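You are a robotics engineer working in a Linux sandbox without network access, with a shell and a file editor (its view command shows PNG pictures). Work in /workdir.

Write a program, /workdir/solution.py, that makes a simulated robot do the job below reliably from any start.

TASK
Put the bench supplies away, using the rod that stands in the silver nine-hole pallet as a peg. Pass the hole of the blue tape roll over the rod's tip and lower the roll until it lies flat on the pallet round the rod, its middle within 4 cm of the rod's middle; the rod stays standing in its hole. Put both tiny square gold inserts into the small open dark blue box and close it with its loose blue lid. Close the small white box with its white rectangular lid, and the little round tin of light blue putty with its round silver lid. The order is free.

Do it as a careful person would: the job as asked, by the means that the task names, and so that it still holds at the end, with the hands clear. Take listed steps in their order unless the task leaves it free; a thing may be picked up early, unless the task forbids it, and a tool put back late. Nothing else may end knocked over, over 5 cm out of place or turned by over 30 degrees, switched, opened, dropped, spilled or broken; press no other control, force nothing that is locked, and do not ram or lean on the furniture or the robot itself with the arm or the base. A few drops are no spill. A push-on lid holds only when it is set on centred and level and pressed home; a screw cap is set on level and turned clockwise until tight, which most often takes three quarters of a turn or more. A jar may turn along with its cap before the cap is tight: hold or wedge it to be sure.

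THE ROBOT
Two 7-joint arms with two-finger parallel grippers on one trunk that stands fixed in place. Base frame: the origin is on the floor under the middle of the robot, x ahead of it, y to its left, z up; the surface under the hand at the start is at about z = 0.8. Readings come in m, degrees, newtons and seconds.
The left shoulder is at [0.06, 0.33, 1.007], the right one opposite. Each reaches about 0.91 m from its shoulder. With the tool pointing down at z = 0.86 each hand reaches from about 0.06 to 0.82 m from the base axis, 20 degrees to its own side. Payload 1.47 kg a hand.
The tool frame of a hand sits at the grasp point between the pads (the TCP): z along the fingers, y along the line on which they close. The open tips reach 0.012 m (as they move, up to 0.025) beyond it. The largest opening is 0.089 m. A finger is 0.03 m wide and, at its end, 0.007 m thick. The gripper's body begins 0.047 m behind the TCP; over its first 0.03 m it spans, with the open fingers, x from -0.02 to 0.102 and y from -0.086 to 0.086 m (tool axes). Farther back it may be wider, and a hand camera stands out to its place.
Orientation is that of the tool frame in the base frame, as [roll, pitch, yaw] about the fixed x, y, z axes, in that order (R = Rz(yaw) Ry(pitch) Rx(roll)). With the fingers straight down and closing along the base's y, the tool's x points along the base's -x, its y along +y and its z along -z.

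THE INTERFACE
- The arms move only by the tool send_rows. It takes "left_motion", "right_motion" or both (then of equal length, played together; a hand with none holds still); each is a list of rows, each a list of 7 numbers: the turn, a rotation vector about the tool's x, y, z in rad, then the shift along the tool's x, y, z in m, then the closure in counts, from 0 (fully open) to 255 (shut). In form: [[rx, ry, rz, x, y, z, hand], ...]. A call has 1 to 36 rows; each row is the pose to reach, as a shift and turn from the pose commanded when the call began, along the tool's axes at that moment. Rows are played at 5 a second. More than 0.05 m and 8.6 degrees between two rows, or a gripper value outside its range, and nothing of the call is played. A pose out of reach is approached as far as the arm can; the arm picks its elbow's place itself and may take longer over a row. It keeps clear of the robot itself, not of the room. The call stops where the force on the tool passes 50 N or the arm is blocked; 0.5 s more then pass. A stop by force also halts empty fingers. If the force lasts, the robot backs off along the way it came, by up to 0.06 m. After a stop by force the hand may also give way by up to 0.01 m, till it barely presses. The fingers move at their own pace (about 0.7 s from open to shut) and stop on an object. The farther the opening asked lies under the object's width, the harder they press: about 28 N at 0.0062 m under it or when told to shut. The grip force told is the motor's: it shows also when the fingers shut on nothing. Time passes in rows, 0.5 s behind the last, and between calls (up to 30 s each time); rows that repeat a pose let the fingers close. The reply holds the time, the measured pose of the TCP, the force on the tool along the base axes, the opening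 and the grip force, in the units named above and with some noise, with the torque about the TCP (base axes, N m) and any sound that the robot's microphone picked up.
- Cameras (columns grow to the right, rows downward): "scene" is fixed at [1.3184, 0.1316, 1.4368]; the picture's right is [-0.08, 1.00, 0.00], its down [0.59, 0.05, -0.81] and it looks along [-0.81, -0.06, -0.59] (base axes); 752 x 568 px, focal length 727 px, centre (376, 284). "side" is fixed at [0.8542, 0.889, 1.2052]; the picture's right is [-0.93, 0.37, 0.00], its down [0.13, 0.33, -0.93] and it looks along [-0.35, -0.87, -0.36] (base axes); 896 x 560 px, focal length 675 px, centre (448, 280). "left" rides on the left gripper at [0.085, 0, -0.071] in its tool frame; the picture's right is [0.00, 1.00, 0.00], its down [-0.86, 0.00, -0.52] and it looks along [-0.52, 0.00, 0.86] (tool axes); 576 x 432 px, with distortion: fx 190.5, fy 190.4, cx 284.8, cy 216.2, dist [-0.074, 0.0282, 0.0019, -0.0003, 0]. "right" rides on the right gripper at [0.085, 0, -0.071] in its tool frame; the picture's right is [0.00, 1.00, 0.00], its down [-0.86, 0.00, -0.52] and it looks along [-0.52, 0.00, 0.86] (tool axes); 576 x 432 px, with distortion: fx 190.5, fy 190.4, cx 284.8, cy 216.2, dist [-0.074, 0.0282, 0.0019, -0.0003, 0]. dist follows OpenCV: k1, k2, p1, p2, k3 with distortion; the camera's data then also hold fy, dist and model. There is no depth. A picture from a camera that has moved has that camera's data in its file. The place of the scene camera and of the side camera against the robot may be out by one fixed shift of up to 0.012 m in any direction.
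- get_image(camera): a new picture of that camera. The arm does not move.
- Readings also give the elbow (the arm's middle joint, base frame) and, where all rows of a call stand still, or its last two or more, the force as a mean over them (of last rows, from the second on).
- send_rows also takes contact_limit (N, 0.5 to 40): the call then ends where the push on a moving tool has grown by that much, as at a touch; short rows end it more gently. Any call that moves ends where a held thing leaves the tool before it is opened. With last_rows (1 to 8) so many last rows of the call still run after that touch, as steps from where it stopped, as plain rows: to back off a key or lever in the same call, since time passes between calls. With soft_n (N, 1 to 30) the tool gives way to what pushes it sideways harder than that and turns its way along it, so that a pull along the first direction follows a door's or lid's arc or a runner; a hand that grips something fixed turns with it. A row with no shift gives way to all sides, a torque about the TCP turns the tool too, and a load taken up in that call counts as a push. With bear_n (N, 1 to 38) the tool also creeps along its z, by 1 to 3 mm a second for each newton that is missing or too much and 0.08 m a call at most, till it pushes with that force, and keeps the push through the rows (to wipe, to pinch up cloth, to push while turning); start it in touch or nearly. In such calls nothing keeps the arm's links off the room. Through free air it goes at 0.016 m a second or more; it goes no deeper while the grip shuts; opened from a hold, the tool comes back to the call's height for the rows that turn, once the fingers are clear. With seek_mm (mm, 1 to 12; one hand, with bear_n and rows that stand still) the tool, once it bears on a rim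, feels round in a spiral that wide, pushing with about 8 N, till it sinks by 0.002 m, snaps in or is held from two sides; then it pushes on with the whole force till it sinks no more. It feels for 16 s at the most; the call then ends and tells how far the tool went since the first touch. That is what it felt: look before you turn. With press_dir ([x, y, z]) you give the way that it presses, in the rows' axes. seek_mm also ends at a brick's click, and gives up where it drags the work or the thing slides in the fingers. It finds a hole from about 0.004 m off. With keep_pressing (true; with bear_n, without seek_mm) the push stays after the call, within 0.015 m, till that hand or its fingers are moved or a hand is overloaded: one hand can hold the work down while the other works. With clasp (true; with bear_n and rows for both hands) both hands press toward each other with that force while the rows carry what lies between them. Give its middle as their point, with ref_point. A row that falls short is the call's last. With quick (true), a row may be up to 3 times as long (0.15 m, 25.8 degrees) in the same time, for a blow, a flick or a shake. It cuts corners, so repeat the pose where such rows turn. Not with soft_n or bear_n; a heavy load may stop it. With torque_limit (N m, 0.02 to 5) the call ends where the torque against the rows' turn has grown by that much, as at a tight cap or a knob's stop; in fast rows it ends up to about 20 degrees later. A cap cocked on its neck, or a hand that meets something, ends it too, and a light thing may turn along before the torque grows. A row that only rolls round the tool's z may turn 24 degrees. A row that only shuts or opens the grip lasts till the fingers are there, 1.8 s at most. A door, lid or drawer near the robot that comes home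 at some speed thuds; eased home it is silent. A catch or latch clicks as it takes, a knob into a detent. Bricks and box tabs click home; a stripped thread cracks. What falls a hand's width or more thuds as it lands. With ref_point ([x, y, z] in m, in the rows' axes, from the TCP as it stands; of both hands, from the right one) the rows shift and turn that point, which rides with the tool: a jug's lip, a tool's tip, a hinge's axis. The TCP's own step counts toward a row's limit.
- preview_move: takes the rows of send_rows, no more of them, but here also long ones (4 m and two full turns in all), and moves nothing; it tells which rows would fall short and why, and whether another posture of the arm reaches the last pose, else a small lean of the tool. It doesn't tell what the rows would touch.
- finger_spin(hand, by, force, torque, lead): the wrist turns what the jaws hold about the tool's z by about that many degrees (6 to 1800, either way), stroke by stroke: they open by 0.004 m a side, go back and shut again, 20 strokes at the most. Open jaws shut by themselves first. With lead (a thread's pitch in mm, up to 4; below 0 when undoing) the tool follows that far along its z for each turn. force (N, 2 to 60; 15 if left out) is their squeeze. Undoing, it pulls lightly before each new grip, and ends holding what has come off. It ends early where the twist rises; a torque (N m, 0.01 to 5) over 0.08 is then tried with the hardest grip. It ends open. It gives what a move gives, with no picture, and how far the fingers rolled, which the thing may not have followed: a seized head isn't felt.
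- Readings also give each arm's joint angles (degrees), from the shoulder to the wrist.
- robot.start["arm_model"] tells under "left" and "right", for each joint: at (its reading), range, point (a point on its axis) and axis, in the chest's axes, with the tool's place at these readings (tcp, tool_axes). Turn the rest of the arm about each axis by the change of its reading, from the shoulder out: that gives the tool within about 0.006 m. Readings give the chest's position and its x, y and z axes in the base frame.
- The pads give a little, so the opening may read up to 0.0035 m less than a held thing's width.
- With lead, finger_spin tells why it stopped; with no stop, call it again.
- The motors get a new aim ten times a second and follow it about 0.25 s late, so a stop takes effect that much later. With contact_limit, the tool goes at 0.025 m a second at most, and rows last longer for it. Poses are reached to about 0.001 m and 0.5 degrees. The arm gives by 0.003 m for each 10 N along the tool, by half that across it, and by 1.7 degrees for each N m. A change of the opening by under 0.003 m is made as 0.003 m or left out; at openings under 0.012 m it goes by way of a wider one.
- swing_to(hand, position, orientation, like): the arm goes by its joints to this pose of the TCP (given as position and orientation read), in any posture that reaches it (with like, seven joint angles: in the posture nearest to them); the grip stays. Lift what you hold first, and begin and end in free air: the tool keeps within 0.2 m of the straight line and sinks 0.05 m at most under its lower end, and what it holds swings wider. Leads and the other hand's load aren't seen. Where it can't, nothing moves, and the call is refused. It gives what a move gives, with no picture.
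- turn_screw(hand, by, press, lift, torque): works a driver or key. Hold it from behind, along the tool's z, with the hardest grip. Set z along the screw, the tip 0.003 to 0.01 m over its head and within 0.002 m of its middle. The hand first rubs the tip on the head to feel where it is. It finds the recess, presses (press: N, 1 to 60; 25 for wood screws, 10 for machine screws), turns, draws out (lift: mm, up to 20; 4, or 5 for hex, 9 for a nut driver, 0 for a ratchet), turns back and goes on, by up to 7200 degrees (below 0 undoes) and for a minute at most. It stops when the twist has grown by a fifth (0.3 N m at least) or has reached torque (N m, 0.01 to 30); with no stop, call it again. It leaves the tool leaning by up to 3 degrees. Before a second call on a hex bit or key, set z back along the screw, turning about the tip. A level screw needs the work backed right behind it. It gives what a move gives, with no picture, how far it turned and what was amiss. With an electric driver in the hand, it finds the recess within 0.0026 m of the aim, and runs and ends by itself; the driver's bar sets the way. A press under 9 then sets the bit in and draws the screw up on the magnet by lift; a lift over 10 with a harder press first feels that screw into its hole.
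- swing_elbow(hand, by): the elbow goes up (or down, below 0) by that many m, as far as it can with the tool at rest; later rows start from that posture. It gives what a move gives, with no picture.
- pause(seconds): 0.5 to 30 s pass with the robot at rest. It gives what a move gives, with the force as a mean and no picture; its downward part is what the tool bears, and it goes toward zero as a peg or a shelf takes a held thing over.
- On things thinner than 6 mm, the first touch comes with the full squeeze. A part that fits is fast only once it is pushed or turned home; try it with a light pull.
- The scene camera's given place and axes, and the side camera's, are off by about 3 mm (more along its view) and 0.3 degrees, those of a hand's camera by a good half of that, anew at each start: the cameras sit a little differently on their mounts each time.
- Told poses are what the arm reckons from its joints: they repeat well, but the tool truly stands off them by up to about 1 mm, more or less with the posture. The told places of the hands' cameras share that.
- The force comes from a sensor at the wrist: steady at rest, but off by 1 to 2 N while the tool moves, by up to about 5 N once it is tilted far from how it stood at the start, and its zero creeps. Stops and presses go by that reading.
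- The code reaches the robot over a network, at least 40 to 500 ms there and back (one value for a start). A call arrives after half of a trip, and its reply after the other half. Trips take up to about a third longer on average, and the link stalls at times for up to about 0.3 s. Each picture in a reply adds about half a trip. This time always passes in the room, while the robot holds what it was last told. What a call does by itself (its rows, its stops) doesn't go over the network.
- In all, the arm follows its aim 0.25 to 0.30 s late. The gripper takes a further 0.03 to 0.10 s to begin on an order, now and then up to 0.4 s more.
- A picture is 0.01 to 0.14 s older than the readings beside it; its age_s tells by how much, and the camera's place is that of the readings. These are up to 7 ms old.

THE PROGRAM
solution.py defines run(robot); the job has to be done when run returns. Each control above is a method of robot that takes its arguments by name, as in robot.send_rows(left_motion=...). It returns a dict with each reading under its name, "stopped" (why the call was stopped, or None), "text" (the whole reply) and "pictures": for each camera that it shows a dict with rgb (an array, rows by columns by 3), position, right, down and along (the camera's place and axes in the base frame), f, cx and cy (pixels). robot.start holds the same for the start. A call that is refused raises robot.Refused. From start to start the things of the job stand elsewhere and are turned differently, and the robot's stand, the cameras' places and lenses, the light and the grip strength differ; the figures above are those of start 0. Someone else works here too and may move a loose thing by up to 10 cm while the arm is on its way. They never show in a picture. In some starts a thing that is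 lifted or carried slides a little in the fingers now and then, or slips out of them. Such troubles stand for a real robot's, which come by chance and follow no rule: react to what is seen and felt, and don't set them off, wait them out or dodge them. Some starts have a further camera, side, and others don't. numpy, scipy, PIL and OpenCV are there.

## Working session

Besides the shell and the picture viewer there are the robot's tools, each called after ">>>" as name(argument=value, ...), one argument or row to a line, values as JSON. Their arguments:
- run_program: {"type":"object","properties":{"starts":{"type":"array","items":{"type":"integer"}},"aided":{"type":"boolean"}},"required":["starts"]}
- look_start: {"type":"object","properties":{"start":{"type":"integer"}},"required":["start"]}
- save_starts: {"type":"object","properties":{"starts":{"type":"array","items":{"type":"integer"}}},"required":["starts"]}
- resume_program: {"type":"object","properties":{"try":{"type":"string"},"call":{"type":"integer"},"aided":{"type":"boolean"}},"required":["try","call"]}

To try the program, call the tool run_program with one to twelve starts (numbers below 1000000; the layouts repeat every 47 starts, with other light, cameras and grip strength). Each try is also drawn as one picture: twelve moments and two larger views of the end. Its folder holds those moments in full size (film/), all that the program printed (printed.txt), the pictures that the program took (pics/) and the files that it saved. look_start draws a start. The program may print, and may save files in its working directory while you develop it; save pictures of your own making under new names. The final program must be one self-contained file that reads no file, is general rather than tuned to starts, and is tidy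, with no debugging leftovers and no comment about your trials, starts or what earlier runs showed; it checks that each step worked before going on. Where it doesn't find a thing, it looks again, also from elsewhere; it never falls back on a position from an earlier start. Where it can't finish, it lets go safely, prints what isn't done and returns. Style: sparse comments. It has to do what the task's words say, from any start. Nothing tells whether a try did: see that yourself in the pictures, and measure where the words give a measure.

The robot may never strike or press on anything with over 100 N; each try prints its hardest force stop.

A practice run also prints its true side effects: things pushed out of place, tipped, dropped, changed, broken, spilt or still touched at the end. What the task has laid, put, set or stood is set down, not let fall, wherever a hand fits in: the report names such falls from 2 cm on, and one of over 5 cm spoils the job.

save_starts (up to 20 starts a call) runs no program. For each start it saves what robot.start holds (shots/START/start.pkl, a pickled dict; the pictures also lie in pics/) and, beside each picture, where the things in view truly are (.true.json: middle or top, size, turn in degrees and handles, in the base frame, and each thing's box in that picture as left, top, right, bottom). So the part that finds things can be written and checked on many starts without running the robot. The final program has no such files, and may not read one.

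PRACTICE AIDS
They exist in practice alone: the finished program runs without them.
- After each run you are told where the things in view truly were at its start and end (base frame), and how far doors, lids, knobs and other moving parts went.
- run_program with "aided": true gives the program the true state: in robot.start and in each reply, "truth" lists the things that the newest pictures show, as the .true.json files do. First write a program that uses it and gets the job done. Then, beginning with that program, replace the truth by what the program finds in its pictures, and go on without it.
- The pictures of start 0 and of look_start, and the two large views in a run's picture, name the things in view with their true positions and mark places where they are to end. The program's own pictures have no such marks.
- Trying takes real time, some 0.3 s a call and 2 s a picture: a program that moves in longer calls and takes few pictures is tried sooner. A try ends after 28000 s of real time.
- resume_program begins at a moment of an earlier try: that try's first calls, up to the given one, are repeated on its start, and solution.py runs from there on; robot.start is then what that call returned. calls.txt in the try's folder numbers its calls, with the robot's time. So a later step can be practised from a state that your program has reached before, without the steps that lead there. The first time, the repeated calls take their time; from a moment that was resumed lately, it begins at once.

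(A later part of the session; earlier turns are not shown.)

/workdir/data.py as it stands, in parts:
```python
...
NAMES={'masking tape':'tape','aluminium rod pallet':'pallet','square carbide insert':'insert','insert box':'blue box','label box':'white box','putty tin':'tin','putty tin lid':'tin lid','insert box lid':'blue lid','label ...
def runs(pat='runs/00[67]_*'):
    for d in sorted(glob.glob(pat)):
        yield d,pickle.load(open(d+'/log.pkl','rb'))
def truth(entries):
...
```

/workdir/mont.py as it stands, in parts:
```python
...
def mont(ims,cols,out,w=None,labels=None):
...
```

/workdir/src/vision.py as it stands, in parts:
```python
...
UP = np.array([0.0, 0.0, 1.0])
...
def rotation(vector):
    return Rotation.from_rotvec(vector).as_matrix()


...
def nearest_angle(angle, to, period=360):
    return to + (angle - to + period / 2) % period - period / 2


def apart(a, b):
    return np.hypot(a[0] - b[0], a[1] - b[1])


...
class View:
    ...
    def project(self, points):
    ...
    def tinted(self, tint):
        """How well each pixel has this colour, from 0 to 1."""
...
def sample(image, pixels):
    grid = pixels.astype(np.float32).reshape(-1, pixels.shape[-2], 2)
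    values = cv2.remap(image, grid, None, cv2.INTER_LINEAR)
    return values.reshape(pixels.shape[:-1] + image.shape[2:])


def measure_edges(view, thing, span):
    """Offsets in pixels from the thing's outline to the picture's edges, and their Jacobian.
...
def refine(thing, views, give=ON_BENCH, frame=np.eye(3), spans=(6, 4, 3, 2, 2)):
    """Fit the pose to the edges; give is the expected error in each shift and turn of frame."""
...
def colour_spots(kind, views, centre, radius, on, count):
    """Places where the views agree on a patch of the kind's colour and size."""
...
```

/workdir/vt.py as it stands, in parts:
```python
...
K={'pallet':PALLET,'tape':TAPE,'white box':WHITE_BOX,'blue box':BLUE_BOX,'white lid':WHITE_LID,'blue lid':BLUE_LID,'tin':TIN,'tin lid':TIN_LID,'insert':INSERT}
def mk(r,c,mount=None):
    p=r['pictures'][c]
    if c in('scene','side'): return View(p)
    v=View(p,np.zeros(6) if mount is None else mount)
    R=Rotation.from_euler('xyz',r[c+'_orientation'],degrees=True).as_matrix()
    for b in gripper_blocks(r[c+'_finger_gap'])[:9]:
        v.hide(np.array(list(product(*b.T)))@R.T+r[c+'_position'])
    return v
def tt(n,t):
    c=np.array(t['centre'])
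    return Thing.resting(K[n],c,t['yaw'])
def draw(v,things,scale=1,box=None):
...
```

```bash
cd /workdir && cat src/vision.py
```

```text
"""Put the bench supplies away: tape roll on the rod, inserts in their box, three lids on."""
from dataclasses import dataclass, replace
from itertools import product

import cv2
import numpy as np
from scipy import ndimage
from scipy.spatial.transform import Rotation

BENCH = 0.8
UP = np.array([0.0, 0.0, 1.0])


# ---------------------------------------------------------------- geometry

def rotation(vector):
    return Rotation.from_rotvec(vector).as_matrix()


def rotation_vector(R):
    return Rotation.from_matrix(R).as_rotvec()


def spin(degrees):
    return rotation(UP * np.radians(degrees))


def bearing(v):
    return np.degrees(np.arctan2(v[1], v[0]))


def nearest_angle(angle, to, period=360):
    return to + (angle - to + period / 2) % period - period / 2


def apart(a, b):
    return np.hypot(a[0] - b[0], a[1] - b[1])


def ramp(x, low, high):
    return np.clip((x - low) / (high - low), 0, 1)


def rectangle(width, length):
    return np.array([[1, 1], [-1, 1], [-1, -1], [1, -1]]) * [width / 2, length / 2]


def circle(diameter, corners=48):
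    a = np.arange(corners) * 2 * np.pi / corners
    return np.c_[np.cos(a), np.sin(a)] * diameter / 2


def raised(polygon, z):
    return np.c_[polygon, np.full(len(polygon), z)]


# ---------------------------------------------------------------- the things

@dataclass(frozen=True, eq=False)
class Kind:
    name: str
    size: tuple
    tint: str
    period: int
    solid: bool = True
    loops: tuple = ()  # (polygon, depth under the top); the tint lies left of the polygon's sides

    @property
    def footprint(self):
        return rectangle(*self.size[:2]) if self.period else circle(self.size[0])


HOLES = np.array(list(product((-0.04, 0, 0.04), repeat=2)))
PLATE = circle(0.03, 16) @ spin(11.25)[:2, :2].T
PLATE += 0.0553 * np.sign(PLATE)

PALLET = Kind("pallet", (0.14, 0.14, 0.065), "white", 90, False,
              ((PLATE, 0), *((circle(0.014, 8)[::-1] + hole, 0) for hole in HOLES)))
ROD = Kind("rod", (0.01, 0.01, 0.1), "white", 0)
TAPE = Kind("tape roll", (0.112, 0.112, 0.025), "azure", 0, True, ((circle(0.082)[::-1], 0),))
BLUE_BOX = Kind("blue box", (0.031, 0.047, 0.047), "navy", 180, True,
                ((rectangle(0.027, 0.043)[::-1], 0),))
WHITE_BOX = Kind("white box", (0.031, 0.053, 0.044), "white", 180, True,
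                 ((rectangle(0.027, 0.049)[::-1], 0),))
TIN = Kind("putty tin", (0.038, 0.038, 0.011), "cyan", 0, False, ((circle(0.038), 0),))
BLUE_LID = Kind("blue lid", (0.035, 0.051, 0.012), "navy", 180)
WHITE_LID = Kind("white lid", (0.035, 0.057, 0.012), "white", 180)
TIN_LID = Kind("tin lid", (0.046, 0.046, 0.0064), "white", 0, False,
               ((circle(0.0456), 0.002), (circle(0.032, 32), 0)))
INSERT = Kind("insert", (0.0127, 0.0127, 0.0048), "gold", 90, False,
              ((rectangle(0.0127, 0.0127), 0),))


@dataclass(frozen=True, eq=False)
class Thing:
    kind: Kind
    middle: np.ndarray
    axes: np.ndarray
    match: float = 0.0

    @classmethod
    def resting(cls, kind, xy, yaw=0.0, on=BENCH):
        return cls(kind, np.array([xy[0], xy[1], on + kind.size[2] / 2]), spin(yaw))

    @property
    def yaw(self):
        return bearing(self.axes[:, 0])

    @property
    def corners(self):
        outline, half = self.kind.footprint, self.kind.size[2] / 2
        return np.r_[raised(outline, half), raised(outline, -half)] @ self.axes.T + self.middle

    @property
    def top(self):
        return self.corners[:, 2].max()

    def edges(self, eye, spacing=0.002):
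        """Points and directions of the edges that show from the eye."""
        half = self.kind.size[2] / 2
        eye = (eye - self.middle) @ self.axes
        loops = [raised(polygon, half - depth) for polygon, depth in self.kind.loops]
        lines = [np.stack([loop, np.roll(loop, -1, 0)], 1) for loop in loops]
        if self.kind.solid:
            a = self.kind.footprint
            b = np.roll(a, -1, 0)
            side = (((b - a)[:, ::-1] * [1, -1] * (eye[:2] - a)).sum(1) > 0).astype(int)
            for p, q, sense in ((raised(a, half), raised(b, half), int(eye[2] > half) - side),
                                (raised(a, -half), raised(b, -half), side - int(eye[2] < -half)),
                                (raised(a, half), raised(a, -half), side - np.roll(side, 1))):
                lines += [np.stack([p, q], 1)[sense > 0], np.stack([q, p], 1)[sense < 0]]
        start, end = np.concatenate(lines).transpose(1, 0, 2)
        length = np.linalg.norm(end - start, axis=1)
        count = np.maximum(np.round(length / spacing).astype(int) - 1, 1)
        line = np.repeat(np.arange(len(count)), count)
        share = (np.arange(len(line)) - (np.cumsum(count) - count)[line] + 1) / (count[line] + 1)
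        points = start[line] + (end - start)[line] * share[:, None]
        directions = ((end - start) / length[:, None])[line]
        return points @ self.axes.T + self.middle, directions @ self.axes.T


# ---------------------------------------------------------------- the gripper's shape

def finger_reach(gap):
    """How far the tips stand beyond the TCP; they swing on 55 mm links."""
    return np.sqrt(0.055 ** 2 - (gap / 2 - 0.009) ** 2) - 0.03


def gripper_blocks(gap):
    """Lowest and highest corner of each block in the tool frame: fingers, palm, the rest."""
    tip, pad = finger_reach(gap), gap / 2
    finger = np.array([[[-0.016, pad, tip - 0.042], [0.016, pad + 0.007, tip]],
                       [[-0.009, pad, tip - 0.042], [0.009, pad + 0.013, tip - 0.008]],
                       [[-0.016, pad, tip - 0.06], [0.016, pad + 0.02, tip - 0.034]],
                       [[-0.012, pad, tip - 0.075], [0.012, pad + 0.042, tip - 0.048]]])
    body = np.array([[[-0.022, -0.055, -0.077], [0.022, 0.055, -0.047]],
                     [[-0.042, -0.055, -0.15], [0.042, 0.055, -0.077]],
                     [[0.04, -0.017, -0.11], [0.105, 0.017, -0.06]],
                     [[-0.065, -0.018, -0.125], [-0.03, 0.018, -0.078]]])
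    return np.r_[finger, finger * [1, -1, 1], body]


# ---------------------------------------------------------------- seeing

EDGE_COLOURS = {"white": (0.33, 0.33, 0.33), "navy": (-0.8, -0.8, 1.6), "azure": (-1.2, 0, 1.2),
                "cyan": (0, 0.5, 0.5), "gold": (1.0, 0.5, -0.9)}


class View:
    """A picture in units of the bench's grey, with the camera that took it."""

    def __init__(self, picture, mount=None):
        self.picture = picture
        self.on_hand = mount is not None
        self.mount = mount if self.on_hand else np.zeros(6)
        self.told_axes = np.array([picture["right"], picture["down"], picture["along"]]).T
        rgb = np.asarray(picture["rgb"], np.float32)
        rows = len(rgb)
        part = rgb[:rows // 2] if self.on_hand else rgb[rows // 3:]
        part = part[::4, ::4].reshape(-1, 3)
        level = part.mean(1)
        grey = part[(np.ptp(part, axis=1) < 0.35 * level) & (level > 15) & (level < 140)]
        grey = np.median(grey, axis=0) if len(grey) > 50 else np.full(3, 70, np.float32)
        self.image = np.minimum(rgb / grey, 255 / grey.max())
        self.clear = np.zeros(rgb.shape[:2], np.float32)
        self.clear[3:-3, 3:-3] = 1
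        self.cache = {}

    @property
    def eye(self):
        return self.picture["position"] + self.told_axes @ self.mount[:3]

    @property
    def axes(self):
        return self.told_axes @ rotation(self.mount[3:])

    def project(self, points):
        p = self.picture
        c = (points - self.eye) @ self.axes
        depth = np.maximum(c[..., 2], 0.3 * np.hypot(c[..., 0], c[..., 1]) + 1e-6)
        x, y = c[..., 0] / depth, c[..., 1] / depth
        k1, k2, p1, p2, k3 = p.get("dist", np.zeros(5))
        r2 = x * x + y * y
        s = 1 + r2 * (k1 + r2 * (k2 + r2 * k3))
        u = x * s + 2 * p1 * x * y + p2 * (r2 + 2 * x * x)
        v = y * s + 2 * p2 * x * y + p1 * (r2 + 2 * y * y)
        return np.stack([p["f"] * u + p["cx"], p.get("fy", p["f"]) * v + p["cy"]], -1) - PIXEL

    def hide(self, points):
        hull = cv2.convexHull(np.round(self.project(points)).astype(np.int32))
        cv2.fillConvexPoly(self.clear, hull, 0)

    def shows(self, points):
        return sample(self.clear, self.project(points))

    def channel(self, tint):
        if ("channel", tint) not in self.cache:
            self.cache["channel", tint] = self.image @ np.float32(EDGE_COLOURS[tint])
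        return self.cache["channel", tint]

    def slopes(self, tint):
        if ("slopes", tint) not in self.cache:
            down, right = np.gradient(cv2.GaussianBlur(self.channel(tint), (0, 0), 0.8))
            norm = np.sqrt(down ** 2 + right ** 2 + 0.12 ** 2)
            self.cache["slopes", tint] = np.dstack([right / norm, down / norm])
        return self.cache["slopes", tint]

    def tinted(self, tint):
        """How well each pixel has this colour, from 0 to 1."""
        if ("tinted", tint) not in self.cache:
            r, g, b = cv2.split(cv2.GaussianBlur(self.image, (0, 0), 0.7))
            most = np.maximum(np.maximum(r, g), b) + 0.15
            red, blue = (r - g) / most, (b - g) / most
            self.cache["tinted", tint] = {
                "white": lambda: ramp(np.minimum(r, b), 1.3, 2.3) * ramp(abs(red - blue), 0.3, 0.2),
                "navy": lambda: ramp(blue, 0.3, 0.45),
                "azure": lambda: ramp(blue, 0.15, 0.25) * ramp(blue, 0.52, 0.44) * ramp(b, 1, 1.5),
                "cyan": lambda: ramp(-red, 0.17, 0.25) * ramp(g, 1.2, 1.8),
                "gold": lambda: ramp(-blue, 0.12, 0.28) * ramp(-blue - 1.4 * red, 0, 0.08),
            }[tint]()
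        return self.cache["tinted", tint]

    def outline(self, thing, spacing=0.002):
        """The thing's edge points, their pixels, and the normals that lead out of its tint."""
        points, directions = thing.edges(self.eye, spacing)
        pixels, ahead = self.project(np.stack([points, points + 1e-4 * directions]))
        along = ahead - pixels
        along /= np.linalg.norm(along, axis=1, keepdims=True) + 1e-12
        return points, pixels, along[:, ::-1] * [-1, 1]

PIXEL = 0.5

def sample(image, pixels):
    grid = pixels.astype(np.float32).reshape(-1, pixels.shape[-2], 2)
    values = cv2.remap(image, grid, None, cv2.INTER_LINEAR)
    return values.reshape(pixels.shape[:-1] + image.shape[2:])


def measure_edges(view, thing, span):
    """Offsets in pixels from the thing's outline to the picture's edges, and their Jacobian.

    Columns: shift and turn of the thing, swelling of its edges, shift and turn of the camera."""
    points, pixels, normals = view.outline(thing)
    shown = sample(view.clear, pixels) > 0.99
    if shown.sum() < 4:
        return np.zeros(0), np.zeros(0), np.zeros((0, 13))
    points, pixels, normals = points[shown], pixels[shown], normals[shown]
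    steps = np.arange(-span - 1.5, span + 1.6, 0.25)
    line = pixels[:, None] + steps[:, None] * normals[:, None]
    beside = (normals[:, ::-1] * [-1, 1])[:, None]
    profile = np.mean([sample(view.channel(thing.kind.tint), line + k * beside)
                       for k in (-0.8, 0, 0.8)], axis=0)
    drop = -4 * ndimage.gaussian_filter1d(profile, 2.2, axis=1, order=1, mode="nearest")
    peak = (drop > np.roll(drop, 1, 1)) & (drop >= np.roll(drop, -1, 1)) & (abs(steps) <= span)
    merit = peak * np.minimum(drop, 0.3 + 0.3 * drop) / (1 + (steps / span) ** 2)
    index, best = np.arange(len(drop)), np.clip(merit.argmax(1), 1, len(steps) - 2)
    before, at, after = (drop[index, best + k] for k in (-1, 0, 1))
    offset = steps[best] + 0.125 * (after - before) / np.maximum(2 * at - before - after, 1e-6)
    strength = ramp(at, 0.04, 0.16) * peak[index, best]
    moved = view.project(points + 1e-5 * np.eye(3)[:, None])
    pull = ((moved - pixels) * normals).sum(-1).T / 1e-5
    jacobian = np.c_[pull, np.cross(points - thing.middle, pull), np.ones(len(pull)),
                     -pull @ view.axes, -np.cross(points - view.eye, pull) @ view.axes]
    return np.where(strength > 0, offset, 0), strength, jacobian


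ON_BENCH = (0.02, 0.02, 0.0003, 1e-5, 1e-5, 0.5)


def refine(thing, views, give=ON_BENCH, frame=np.eye(3), spans=(6, 4, 3, 2, 2)):
    """Fit the pose to the edges; give is the expected error in each shift and turn of frame."""
    if not thing.kind.period:
        give = (*give[:5], 1e-5)
    both = np.kron(np.eye(2), frame)
    prior = np.eye(7) / 0.3 ** 2
    prior[:6, :6] = both @ np.diag(np.power(give, -2.0)) @ both.T
    state, fitted = np.zeros(7), thing
    for span in spans:
        offset, strength, jacobian = map(np.concatenate, zip(
            *(measure_edges(view, fitted, span) for view in views)))
        if len(offset) < 8:
            return replace(thing, match=0.0)
        jacobian, step = jacobian[:, :7], np.zeros(7)
        offset = offset - state[6]
        for scale in (0.7, 0.4, 0.25, 0.2):
            weight = strength / (1 + ((offset - jacobian @ step) / (scale * span)) ** 2) / 0.5 ** 2
            step = np.linalg.solve(jacobian.T * weight @ jacobian + prior,
                                   jacobian.T @ (weight * offset) - prior @ state)
        state += step
        match = np.mean(strength * ramp(abs(offset - jacobian @ step), 1.6, 0.8))
        fitted = Thing(thing.kind, thing.middle + state[:3],
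                       rotation(state[3:6]) @ thing.axes, match)
    return fitted


def colour_spots(kind, views, centre, radius, on, count):
    """Places where the views agree on a patch of the kind's colour and size."""
    cell = 0.003
    span = np.arange(-radius - 0.03, radius + 0.03, cell)
    x, y = np.meshgrid(centre[0] + span, centre[1] + span)
    plane = np.dstack([x, y, np.full_like(x, on + 0.8 * kind.size[2])])
    width = np.mean(kind.size[:2]) / cell
    total, weight = 0, 0.5
    for view in views:
        pixels = view.project(plane)
        shown = sample(view.clear, pixels) * (1 if view.on_hand else 0.5)
        total, weight = total + shown * sample(view.tinted(kind.tint), pixels), weight + shown
    mean = total / weight
    blob = cv2.GaussianBlur(mean, (0, 0), 0.3 * width) - cv2.GaussianBlur(mean, (0, 0), 0.7 * width)
    peak = (blob == ndimage.maximum_filter(blob, int(0.6 * width) + 3)) & (blob > 0.015)
    peak &= np.hypot(x - centre[0], y - centre[1]) < radius
    return plane[peak][np.argsort(-blob[peak])[:count]]


def best_overlay(guess, views):
    """Slide and turn the guess to where its outline lies best on the edges of all views."""
    kind, cell = guess.kind, 0.002
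    side = np.arange(-9, 10) * cell
    shifts = raised(np.array(list(product(side, side))), 0)
    turns = np.arange(0, kind.period or 1, np.clip(0.3 / kind.size[1], 3, 10))
    poses = [replace(guess, axes=spin(turn) @ guess.axes) for turn in turns]
    total, weight = np.zeros((len(poses), len(side), len(side))), 0.3
    for view in views:
        shown = view.shows(guess.corners).mean() * (1 if view.on_hand else 0.5)
        if shown < 0.3:
            continue
        slide = view.project(guess.middle + shifts) - view.project(guess.middle)
        scores = []
        for pose in poses:
            _, pixels, normals = view.outline(pose, max(0.003, kind.size[1] / 12))
            slopes = sample(view.slopes(kind.tint), pixels + slide[:, None])
            scores.append(slopes.reshape(len(slide), -1) @ -normals.ravel() / len(normals))
        scores = np.reshape(scores, total.shape)
        slack = 3 if view.on_hand else 13
        total += shown * (0.8 * ndimage.maximum_filter(scores, (1, slack, slack)) + 0.2 * scores)
        weight += shown
    turn, shift = divmod(total.argmax(), len(shifts))
    return replace(poses[turn], middle=guess.middle + shifts[shift], match=total.max() / weight)


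def search(kind, views, centre, radius, on=BENCH, count=6):
    """Candidates for a thing of this kind, the best first."""
    found = [best_overlay(Thing.resting(kind, spot, on=on), views)
             for spot in colour_spots(kind, views, centre, radius, on, count)]
    return sorted(found, key=lambda thing: -thing.match)
```

```bash
cd /workdir && cat vt.py data.py t1.py mont.py && cat exp/base.py && cat solution.py | tail -80
```

```text
import sys; sys.path.insert(0,'src')
from vision import *
import vision
from data import *
K={'pallet':PALLET,'tape':TAPE,'white box':WHITE_BOX,'blue box':BLUE_BOX,'white lid':WHITE_LID,'blue lid':BLUE_LID,'tin':TIN,'tin lid':TIN_LID,'insert':INSERT}
def mk(r,c,mount=None):
    p=r['pictures'][c]
    if c in('scene','side'): return View(p)
    v=View(p,np.zeros(6) if mount is None else mount)
    R=Rotation.from_euler('xyz',r[c+'_orientation'],degrees=True).as_matrix()
    for b in gripper_blocks(r[c+'_finger_gap'])[:9]:
        v.hide(np.array(list(product(*b.T)))@R.T+r[c+'_position'])
    return v
def tt(n,t):
    c=np.array(t['centre'])
    return Thing.resting(K[n],c,t['yaw'])
def draw(v,things,scale=1,box=None):
    im=v.picture['rgb'][:,:,::-1].copy()
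    im[(v.clear<0.5)&(cv2.dilate(v.clear,np.ones((3,3)))>0.5)]=(0,0,255)
    im=cv2.resize(im,None,fx=scale,fy=scale,interpolation=cv2.INTER_CUBIC)
    for t in things:
        _,px,n=v.outline(t)
        for a,b in zip(px,n):
            if abs(a).max()<2000: cv2.line(im,tuple(int(x) for x in (a+.5)*scale),tuple(int(x) for x in (a+.5)*scale+3*b),(0,255,0),1)
    if box is not None: im=cv2.getRectSubPix(im,(box*scale,box*scale),tuple(float(x) for x in (v.project(things[0].middle)+.5)*scale))
    return im
import pickle,glob,json,numpy as np
NAMES={'masking tape':'tape','aluminium rod pallet':'pallet','square carbide insert':'insert','insert box':'blue box','label box':'white box','putty tin':'tin','putty tin lid':'tin lid','insert box lid':'blue lid','label box lid':'white lid','carbide rod blank':'rod'}
def runs(pat='runs/00[67]_*'):
    for d in sorted(glob.glob(pat)):
        yield d,pickle.load(open(d+'/log.pkl','rb'))
def truth(entries):
    T={}
    for tag,c,r in entries:
        for t in r['truth']:
            n=NAMES.get(t['name'],t['name'])
            if n=='insert':
                if not any(np.linalg.norm(np.subtract(t['centre'],u['centre']))<0.004 for u in T.get(n,[])): T.setdefault(n,[]).append(t)
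            else: T[n]=[t]
    return T
from vt import *
import time
for d,L in runs():
    S=[x for x in L if x[0] in('parked','survey')]
    T=truth(L[:1]+S); V=[mk(r,c) for _,c,r in S]
    t0=time.time(); out=[]
    for n,k in K.items():
        F=search(k,V,(0.55,-0.1),0.7)
        good=[f for f in F if min(apart(f.middle,t['centre']) for t in T[n])<0.01]
        bad=[f for f in F if f not in good]
        out.append(f"{n} {' '.join('%.2f'%g.match for g in good[:2])}/{bad[0].match if bad else 0:.2f}")
    print(d[9:],'%.0fs'%(time.time()-t0),' | '.join(out))
import sys,cv2,numpy as np
def mont(ims,cols,out,w=None,labels=None):
    if w is None: w=ims[0].shape[1]
    h=int(round(w*ims[0].shape[0]/ims[0].shape[1]))
    rows=(len(ims)+cols-1)//cols
    M=np.zeros((rows*h,cols*w,3),np.uint8)
    for i,im in enumerate(ims):
        t=cv2.resize(im,(w,h),interpolation=cv2.INTER_AREA if w<im.shape[1] else cv2.INTER_CUBIC)
        if labels: cv2.putText(t,str(labels[i]),(4,14),0,0.5,(0,255,255),1)
        M[i//cols*h:(i//cols+1)*h,i%cols*w:(i%cols+1)*w]=t
    cv2.imwrite(out,M)
if __name__=='__main__':
    out,cols,w=sys.argv[1],int(sys.argv[2]),int(sys.argv[3])
    fs=sys.argv[4:]
    mont([cv2.imread(f) for f in fs],cols,out,w,[f.replace('/pics/','/').replace('.png','')[-22:] for f in fs])
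import numpy as np, pickle, time
from scipy.spatial.transform import Rotation as Rot
def frame(h,l=0.0): return Rot.from_euler('xyz',[180,-l,h],degrees=True).as_matrix()
def tip(gap): return 0.012-0.04204+np.sqrt(0.055**2-(0.035465-(0.0888-gap)/2)**2)
def counts(gap): return float(np.interp(gap,[0,0.008,0.0141,0.0189,0.0368,0.0541,0.072,0.0888],[255,230,215,200,150,100,50,0]))
class Arm:
    def __init__(s,b,name):
        s.b=b; s.n=name; s.g=0; s.h=-180 if name=='left' else 180; s.sync()
    def rd(s,k): return s.b.last[s.n+'_'+k]
    def sync(s):
        s.p=np.array(s.rd('position')); o=s.rd('orientation'); s.R=Rot.from_euler('xyz',o,degrees=True).as_matrix()
        s.h+=(o[2]-s.h+180)%360-180; s.l=-o[1]
    def go(s,p=None,h=None,l=None,gap=None,step=0.04,hold=0,quiet=True,**kw):
        p=s.p if p is None else np.array(p,float); h=s.h if h is None else h; l=s.l if l is None else l
        if gap is not None: s.g=counts(gap)
        n=int(np.ceil(max(1e-3,np.linalg.norm(p-s.p)/step,np.hypot(h-s.h,l-s.l)/8)))
        P=[(s.p+(p-s.p)*t,s.h+(h-s.h)*t,s.l+(l-s.l)*t) for t in list(np.arange(1,n+1)/n)+[1]*hold]
        m=20 if abs(h-s.h)>150 else 36
        for i in range(0,len(P),m):
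            rows=[[*map(float,Rot.from_matrix(s.R.T@frame(a,c)).as_rotvec()),*map(float,s.R.T@(q-s.p)),s.g] for q,a,c in P[i:i+m]]
            rep=s.b.note(s.b.r.send_rows(**{s.n+'_motion':rows},**kw))
            s.p,s.h,s.l=P[i:i+m][-1]; s.R=frame(s.h,s.l)
            if rep['stopped'] or 'bear_n' in kw or np.linalg.norm(s.p-s.rd('position'))>0.012: s.sync(); quiet=False; break
        if not quiet: s.say('go',np.round(p,4))
        return rep
    def say(s,*a):
        l=s.b.last
        print(*a,'| t',l['time_s'],s.rd('position'),s.rd('orientation'),'F',s.rd('wrist_force'),'T',s.rd('torque'),'gap',s.rd('finger_gap'),s.rd('finger_force'),(l['stopped'] or '')[:60])
class B:
    def __init__(s, robot):
        s.r=robot; s.last={}; s.log=[]; s.truth={}; s.keys=set(robot.start)
        s.note(robot.start); s.L=Arm(s,'left'); s.R=Arm(s,'right')
    def note(s,rep):
        s.last={**s.last,**rep}
        for k in rep:
            if k not in s.keys and 'joints allow' not in k and k!='taken': print('   >>',k,rep[k])
        for t in rep.get('truth',[]) or []: s.truth[t['name']]=t
        return rep
    def pic(s,c,tag=''):
        rep=s.note(s.r.get_image(camera=c))
        s.log.append((tag,c,dict(s.last)))
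        return rep
    def t(s,*ns):
        for n in ns:
            t=s.truth[n]; print('   TRUE',n,t['centre'],t['yaw'],t['tilt'],t['foot_top_z'])
    def save(s): pickle.dump(s.log,open('log.pkl','wb'))
def near(a,ref,per): return ref+(a-ref+per/2)%per-per/2
def shoulder(a): return np.array([0.06,0.33 if a.n=='left' else -0.33,1.007])
def az(a,p): d=np.array(p[:2])-shoulder(a)[:2]; return np.degrees(np.arctan2(d[1],d[0]))
def stretch(a,p,R):
    z=R[:,2]; f=np.array(p)-0.247*z-shoulder(a); al=f@z
    return np.hypot(al,np.linalg.norm(f-al*z)-0.076)
def need(a,p,h,l0=0):
    for l in range(l0,50,5):
        if stretch(a,p,frame(h,l))<0.63: break
    return l
def ready(b):
    for a,s in ((b.R,-1),(b.L,1)):
        a.h=near(a.h,az(a,a.p)+s*a.rd('joint angles')[6],360)
        rel=a.h-az(a,a.p)
        a.go([0.38,s*0.33,1.08],np.clip(rel,-140,140)); a.go(h=0)
        b.note(b.r.swing_elbow(hand=a.n,by=0.3)); a.sync(); print('elbow',a.rd('elbow'),a.rd('joint angles'),b.last['time_s'])
def park(a): a.go([a.p[0],a.p[1],max(a.p[2],1.0)],l=need(a,[a.p[0],a.p[1],1.0],a.h)); a.go([0.38,shoulder(a)[1],1.08],0,0)
    def go(s,p=None,h=None,l=None,gap=None,step=0.04,hold=0,quiet=True,**kw):
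        p=s.p if p is None else np.array(p,float); h=s.h if h is None else h; l=s.l if l is None else l
        if gap is not None: s.g=counts(gap)
        n=int(np.ceil(max(1e-3,np.linalg.norm(p-s.p)/step,np.hypot(h-s.h,l-s.l)/8)))
        P=[(s.p+(p-s.p)*t,s.h+(h-s.h)*t,s.l+(l-s.l)*t) for t in list(np.arange(1,n+1)/n)+[1]*hold]
        m=20 if abs(h-s.h)>150 else 36
        for i in range(0,len(P),m):
            rows=[[*map(float,Rot.from_matrix(s.R.T@frame(a,c)).as_rotvec()),*map(float,s.R.T@(q-s.p)),s.g] for q,a,c in P[i:i+m]]
            rep=s.b.note(s.b.r.send_rows(**{s.n+'_motion':rows},**kw))
            s.p,s.h,s.l=P[i:i+m][-1]; s.R=frame(s.h,s.l)
            if rep['stopped'] or 'bear_n' in kw or np.linalg.norm(s.p-s.rd('position'))>0.012: s.sync(); quiet=False; break
        if not quiet: s.say('go',np.round(p,4))
        return rep
    def say(s,*a):
        l=s.b.last
        print(*a,'| t',l['time_s'],s.rd('position'),s.rd('orientation'),'F',s.rd('wrist_force'),'T',s.rd('torque'),'gap',s.rd('finger_gap'),s.rd('finger_force'),(l['stopped'] or '')[:60])
class B:
    def __init__(s, robot):
        s.r=robot; s.last={}; s.log=[]; s.truth={}; s.keys=set(robot.start)
        s.note(robot.start); s.L=Arm(s,'left'); s.R=Arm(s,'right')
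    def note(s,rep):
        s.last={**s.last,**rep}
        for k in []:
            if k not in s.keys and 'joints allow' not in k and k!='taken': print('   >>',k,rep[k])
        for t in rep.get('truth',[]) or []: s.truth[t['name']]=t
        return rep
    def pic(s,c,tag=''):
        rep=s.note(s.r.get_image(camera=c))
        s.log.append((tag,c,dict(s.last)))
        return rep
    def t(s,*ns):
        for n in ns:
            t=s.truth[n]; print('   TRUE',n,t['centre'],t['yaw'],t['tilt'],t['foot_top_z'])
    def save(s): pickle.dump(s.log,open('log.pkl','wb'))
def near(a,ref,per): return ref+(a-ref+per/2)%per-per/2
def shoulder(a): return np.array([0.06,0.33 if a.n=='left' else -0.33,1.007])
def az(a,p): d=np.array(p[:2])-shoulder(a)[:2]; return np.degrees(np.arctan2(d[1],d[0]))
def stretch(a,p,R):
    z=R[:,2]; f=np.array(p)-0.247*z-shoulder(a); al=f@z
    return np.hypot(al,np.linalg.norm(f-al*z)-0.076)
def need(a,p,h,l0=0):
    for l in range(l0,50,5):
        if stretch(a,p,frame(h,l))<0.63: break
    return l
def ready(b):
    for a,s in ((b.R,-1),(b.L,1)):
        a.h=near(a.h,az(a,a.p)+s*a.rd('joint angles')[6],360)
        rel=a.h-az(a,a.p)
        a.go([0.38,s*0.33,1.08],np.clip(rel,-140,140)); a.go(h=0)
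        b.note(b.r.swing_elbow(hand=a.n,by=0.3)); a.sync()
def park(a): a.go([a.p[0],a.p[1],max(a.p[2],1.0)],l=need(a,[a.p[0],a.p[1],1.0],a.h)); a.go([0.38,shoulder(a)[1],1.08],0,0)
def run(robot):
    b=B(robot); L=b.L; R=b.R
    b.log.append(('start',None,robot.start))
    ready(b)
    for c in ('scene','side'):
        if c in robot.start['pictures']: b.pic(c,'parked')
    T=b.truth
    P=np.array([T[n]['centre'][:2] for n in ('masking tape','insert box','insert box lid','putty tin','label box','aluminium rod pallet') if n in T])
    c=P.mean(0); a=np.arctan2(c[1],c[0]); u=np.array([np.cos(a),np.sin(a)]); v=np.array([-u[1],u[0]])
    spots=[0.5*u+s*v for s in (-0.27,-0.03,0.21)]+[0.68*u+s*v for s in (0.21,-0.03,-0.27)]
    things=[t for t in robot.start['truth'] if 'square' in t['name']]+[T[n] for n in ('masking tape','insert box','insert box lid','putty tin','putty tin lid','label box','label box lid','aluminium rod pallet') if n in T]
    pal=np.array(T['aluminium rod pallet']['centre'][:2])
    for A,s in ((R,-1),(L,1)):
        for q in spots:
            if q[1]*s>0:
                h=az(A,q); A.go(np.array([*q,1.085])-frame(h,20)@[0.085,0,-0.071],h,20,gap=0.089); b.pic(A.n,'survey')
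        for t in things:
            q=np.array(t['centre'])
            if (q[1]-1e-4)*s<0: continue
            h=near(t['yaw'],az(A,q),90) if 'box' in t['name'] else az(A,q)
            z=0.99 if np.linalg.norm(q[:2]-pal)<0.23 else 0.895
            l=need(A,[q[0],q[1],0.99],h,0 if 'box' in t['name'] else 10)
            p=np.array([q[0],q[1],0.99])-np.array([np.cos(np.radians(h)),np.sin(np.radians(h)),0])*l*0.002
            A.go(p,h,l,gap=0.06); 
            if z<0.99: A.go([p[0],p[1],z],step=0.03)
            b.pic(A.n,t['name'])
            if z<0.99: A.go(p)
        park(A)
    b.save()
```

```bash
cd /workdir && cat > t2.py <<'E'
from vt import *
from mont import mont
import sys
for d,L in runs('runs/007_start15'):
    S=[x for x in L if x[0] in('parked','survey')]
    T=truth(L[:1]+S)
    things=[tt(n,t) for n in K for t in T[n]]
    ims=[draw(mk(r,c),things) for _,c,r in S[2:]]
    mont(ims,3,'v/a.png',576)
    print([ (x[0],x[1]) for x in L])
    print(L[0][2]['truth'][0])
E
python3 t2.py
```

```text
[('start', None), ('parked', 'scene'), ('parked', 'side'), ('survey', 'right'), ('survey', 'right'), ('survey', 'right'), ('survey', 'right'), ('masking tape', 'right'), ('putty tin', 'right'), ('putty tin lid', 'right'), ('label box lid', 'right'), ('aluminium rod pallet', 'right'), ('survey', 'left'), ('survey', 'left'), ('square carbide insert', 'left'), ('square carbide insert', 'left'), ('insert box', 'left'), ('insert box lid', 'left'), ('label box', 'left')]
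{'name': 'masking tape', 'centre': [0.601, -0.106, 0.812], 'size': [0.112, 0.112, 0.025], 'yaw': 87.0, 'tilt': 0, 'foot_top_z': [0.8, 0.825]}
```

View /workdir/v/a.png

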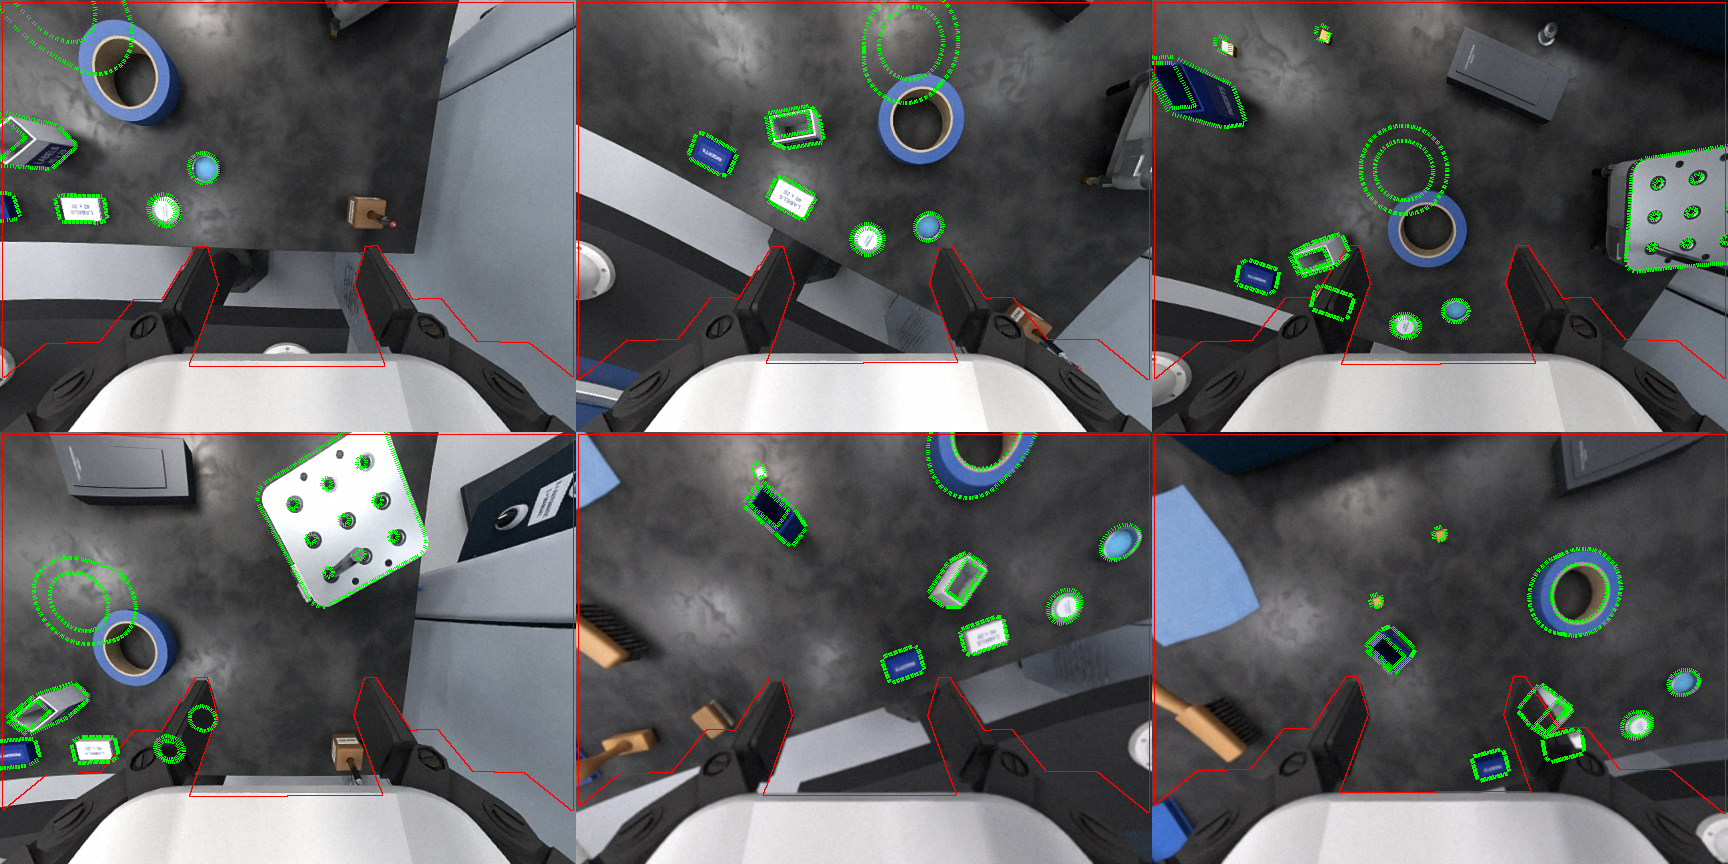

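View /workdir/start0/pics/000_scene.png

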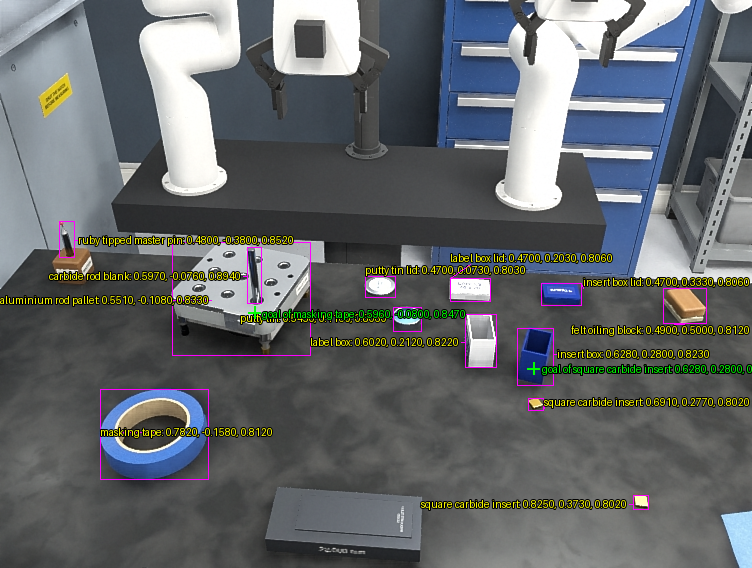

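```bash
cd /workdir && python3 - <<'E'
import re
s=open('src/vision.py').read()
s=s.replace("""    loops: tuple = ()  # (polygon, depth under the top); the tint lies left of the polygon's sides
""","""    loops: tuple = ()  # (polygon, depth under the top); the tint lies left of the polygon's sides

    @property
    def hollow(self):
        return self.solid and bool(self.loops)
""")
s=s.replace("""        total, weight = total + shown * sample(view.tinted(kind.tint), pixels), weight + shown
""","""        patch = sample(view.tinted(kind.tint), pixels)
        if kind.hollow:
            plug = cv2.getStructuringElement(cv2.MORPH_ELLIPSE, (int(kind.size[0] / cell) | 1,) * 2)
            patch = cv2.morphologyEx(patch * (shown > 0), cv2.MORPH_CLOSE, plug)
        total, weight = total + shown * patch, weight + shown
""")
open('src/vision.py','w').write(s)
s=open('t1.py').read()
s=s.replace("for n,k in K.items():","for n,k in [(n,K[n]) for n in sys.argv[1:] or K]:").replace("""{bad[0].match if bad else 0:.2f}")""","""{bad[0].match if bad else 0:.2f}")
        sp=colour_spots(k,V,(0.55,-0.1),0.7,0.8,20); dd=[apart(p,T[n][0]['centre']) for p in sp]; out[-1]+=' #%d %.0fmm'%(np.argmin(dd),1000*min(dd))""")
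open('t1.py','w').write(s)
E
python3 t1.py tape "white box"
```

```text
start10 3s tape 0.78/0.06 #0 4mm | white box 0.57/0.26 #0 1mm
start23 2s tape 0.57/0.10 #0 5mm | white box 0.60/0.28 #0 2mm
start3 2s tape 0.67/0.11 #0 6mm | white box 0.51/0.27 #0 13mm
start7 2s tape 0.86/0.12 #0 1mm | white box 0.59/0.31 #0 6mm
start1 2s tape 0.80/0.13 #0 2mm | white box 0.66/0.26 #0 3mm
start11 2s tape 0.80/0.10 #0 1mm | white box 0.60/0.29 #0 6mm
start15 3s tape /0.61 #0 78mm | white box 0.52/0.28 #0 9mm
start17 2s tape 0.79/0.10 #0 4mm | white box 0.66/0.27 #0 1mm
start18 2s tape 0.70/0.11 #0 2mm | white box 0.52/0.27 #0 5mm
start2 3s tape 0.74/0.12 #0 1mm | white box 0.55/0.23 #0 3mm
start26 3s tape 0.68/0.12 #0 3mm | white box 0.67/0.25 #0 3mm
start30 3s tape 0.81/0.07 #0 1mm | white box 0.64/0.27 #0 1mm
start5 3s tape 0.76/0.13 #0 3mm | white box 0.69/0.28 #0 7mm
start9 3s tape 0.82/0.13 #0 0mm | white box 0.68/0.28 #0 5mm
```

```bash
cd /workdir && cat >> src/vision.py <<'E'


MOUNT_GIVE = np.array([0.002] * 3 + [0.004] * 3)


def calibrate(mount, things, views):
    """Correct a hand camera's mount, in place, so that its views agree on where things lie."""
    things = list(things)
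    give = np.r_[MOUNT_GIVE, np.tile([0.02, 0.02, 0.5, 0.3], len(things))]
    swell = np.zeros(len(things))
    for span in (5, 4, 3, 2, 2):
        offsets, weights, rows = [], [], []
        for (k, thing), view in product(enumerate(things), views):
            offset, strength, jacobian = measure_edges(view, thing, span)
            if len(offset) and strength.mean() > 0.6:
                row = np.zeros((len(offset), len(give)))
                row[:, :6] = jacobian[:, 7:]
                row[:, 6 + 4 * k:10 + 4 * k] = jacobian[:, [0, 1, 5, 6]]
                rows.append(row)
                offsets.append(offset - swell[k])
                weights.append(strength * min(1, 30 / len(offset)))
        if not rows:
            break
        offset, strength, jacobian = map(np.concatenate, (offsets, weights, rows))
        step, known = np.zeros(len(give)), np.r_[mount, np.zeros(len(give) - 6)]
        for scale in (0.7, 0.4, 0.25, 0.2):
            weight = strength / (1 + ((offset - jacobian @ step) / (scale * span)) ** 2) / 0.5 ** 2
            step = np.linalg.solve(jacobian.T * weight @ jacobian + np.diag(give ** -2.0),
                                   jacobian.T @ (weight * offset) - known / give ** 2)
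        mount += step[:6]
        for k, (x, y, turn, more) in enumerate(step[6:].reshape(-1, 4)):
            swell[k] += more
            things[k] = replace(things[k], middle=things[k].middle + [x, y, 0],
                                axes=rotation(turn * UP) @ things[k].axes)
    calibrate.info = (np.median(abs(offset - jacobian @ step)), swell)
    return things
E
cat > t3.py <<'E'
from vt import *
import time
np.set_printoptions(precision=1,suppress=True,linewidth=200)
for pix in (0.5,0.0):
  vision.PIXEL=pix; E={}; M=[]; res=[]; SW={}
  for d,L in runs():
    for hand in ('left','right'):
        S=[x for x in L if x[1]==hand]
        if len(S)<4: continue
        T=truth(L[:1]+S); mount=np.zeros(6); V=[mk(r,c,mount) for _,c,r in S]
        names=[n for n in K for t in T[n] if n!='pallet']; th=[tt(n,t) for n in K for t in T[n] if n!='pallet']
        out=calibrate(mount,th,V); M.append(mount*[1000,1000,1000,573,573,573]); res.append(calibrate.info[0])
        for n,a,b,s in zip(names,th,out,calibrate.info[1]):
            if any(NAMES.get(x[0])==n for x in S): E.setdefault(n,[]).append([*(b.middle-a.middle)[:2]*1000,nearest_angle(b.yaw-a.yaw,0) if a.kind.period else 0,s*10])
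  print('PIXEL',pix,'res %.3f'%np.mean(res),'mount mean',np.mean(M,0),'sd',np.std(M,0))
  for n in E: print('  ',n,np.mean(E[n],0),np.std(E[n],0),abs(np.array(E[n])).max(0))
E
time python3 t3.py
```

```text
PIXEL 0.5 res 0.197 mount mean [-0.1  0.2 -0.8  0.5 -0.2 -0.2] sd [0.9 1.  1.7 1.7 1.6 1.1]
   tape [-0.1 -0.2  0.  -0.2] [1.1 1.  0.  0.3] [3.  1.8 0.  0.6]
   white box [ 0.1 -0.4 -0.1  2.6] [0.6 0.9 0.2 1. ] [1.  2.4 0.5 4.3]
   blue box [ 0.2 -0.1 -0.1  1.9] [0.5 0.6 0.4 1. ] [0.8 0.9 1.5 4.7]
   white lid [-0.  -0.1  0.1 -0.8] [0.6 0.6 0.1 0.8] [1.  1.5 0.3 2. ]
   blue lid [ 0.  -0.1  0.1 -2.5] [0.5 0.6 0.1 0.5] [0.9 1.6 0.3 3.4]
   tin [ 0.2 -0.4  0.   4.6] [1.2 0.8 0.  0.9] [3.1 2.4 0.  6.3]
   tin lid [-0.3 -0.6  0.  -1.4] [0.6 0.7 0.  0.6] [1.3 2.1 0.  2.8]
   insert [ 0.1 -0.2  0.1  1.3] [0.5 1.  0.5 1. ] [1.1 3.4 1.2 3.6]
PIXEL 0.0 res 0.202 mount mean [ 0.2  0.4 -1.   0.1 -0.  -0.5] sd [0.9 1.  1.6 1.6 1.6 1.2]
   tape [ 0.   0.   0.  -0.2] [1.  1.  0.  0.3] [2.8 1.7 0.  0.7]
   white box [ 0.3 -0.3 -0.1  2.7] [0.6 0.8 0.2 1. ] [1.2 1.8 0.5 4.4]
   blue box [ 0.3 -0.1 -0.1  2.1] [0.5 0.6 0.5 1. ] [1.1 0.9 1.5 4.6]
   white lid [ 0.2 -0.   0.1 -0.8] [0.7 0.5 0.1 0.8] [1.3 1.3 0.2 2.1]
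   blue lid [ 0.3  0.1  0.1 -2.4] [0.5 0.6 0.2 0.5] [1.2 1.5 0.4 3.4]
   tin [ 0.5 -0.2  0.   4.6] [1.2 0.6 0.  0.9] [3.  1.5 0.  6.2]
   tin lid [-0.1 -0.3  0.  -1.3] [0.7 0.6 0.  0.6] [1.2 1.3 0.  2.6]
   insert [ 0.3 -0.1  0.   1.3] [0.6 0.8 0.5 1. ] [1.2 2.3 1.2 3.9]
real	0m17.386s
user	0m32.027s
sys	0m0.519s
```

```bash
cd /workdir && cat > t4.py <<'E'
from vt import *
from mont import mont
want=sys.argv[1:]
ims={n:[] for n in want}
for d,L in list(runs())[:8]:
    for hand in ('left','right'):
        S=[x for x in L if x[1]==hand]
        if len(S)<4: continue
        T=truth(L[:1]+S); mount=np.zeros(6); V=[mk(r,c,mount) for _,c,r in S]
        calibrate(mount,[tt(n,t) for n in K for t in T[n] if n!='pallet'],V)
        for (tag,c,r),v in zip(S,V):
            n=NAMES.get(tag)
            if n in want:
                t=min([t for t in r['truth'] if t['name']==tag],key=lambda t:apart(t['centre'],r[c+'_position']))
                f=refine(tt(n,t),[v]); b=int(np.ptp(v.project(f.corners),axis=0).max()*1.3)
                ims[n].append(cv2.resize(draw(v,[f],6,b),(240,240),interpolation=cv2.INTER_AREA)); cv2.putText(ims[n][-1],'%s %.2f'%(d[14:],f.match),(2,12),0,.45,(0,255,255))
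mont(sum([ims[n][:7] for n in want],[]),7,'v/a.png',240)
E
python3 t4.py tin "tin lid" insert "blue box" "white box"
```

```text
(no output)
```

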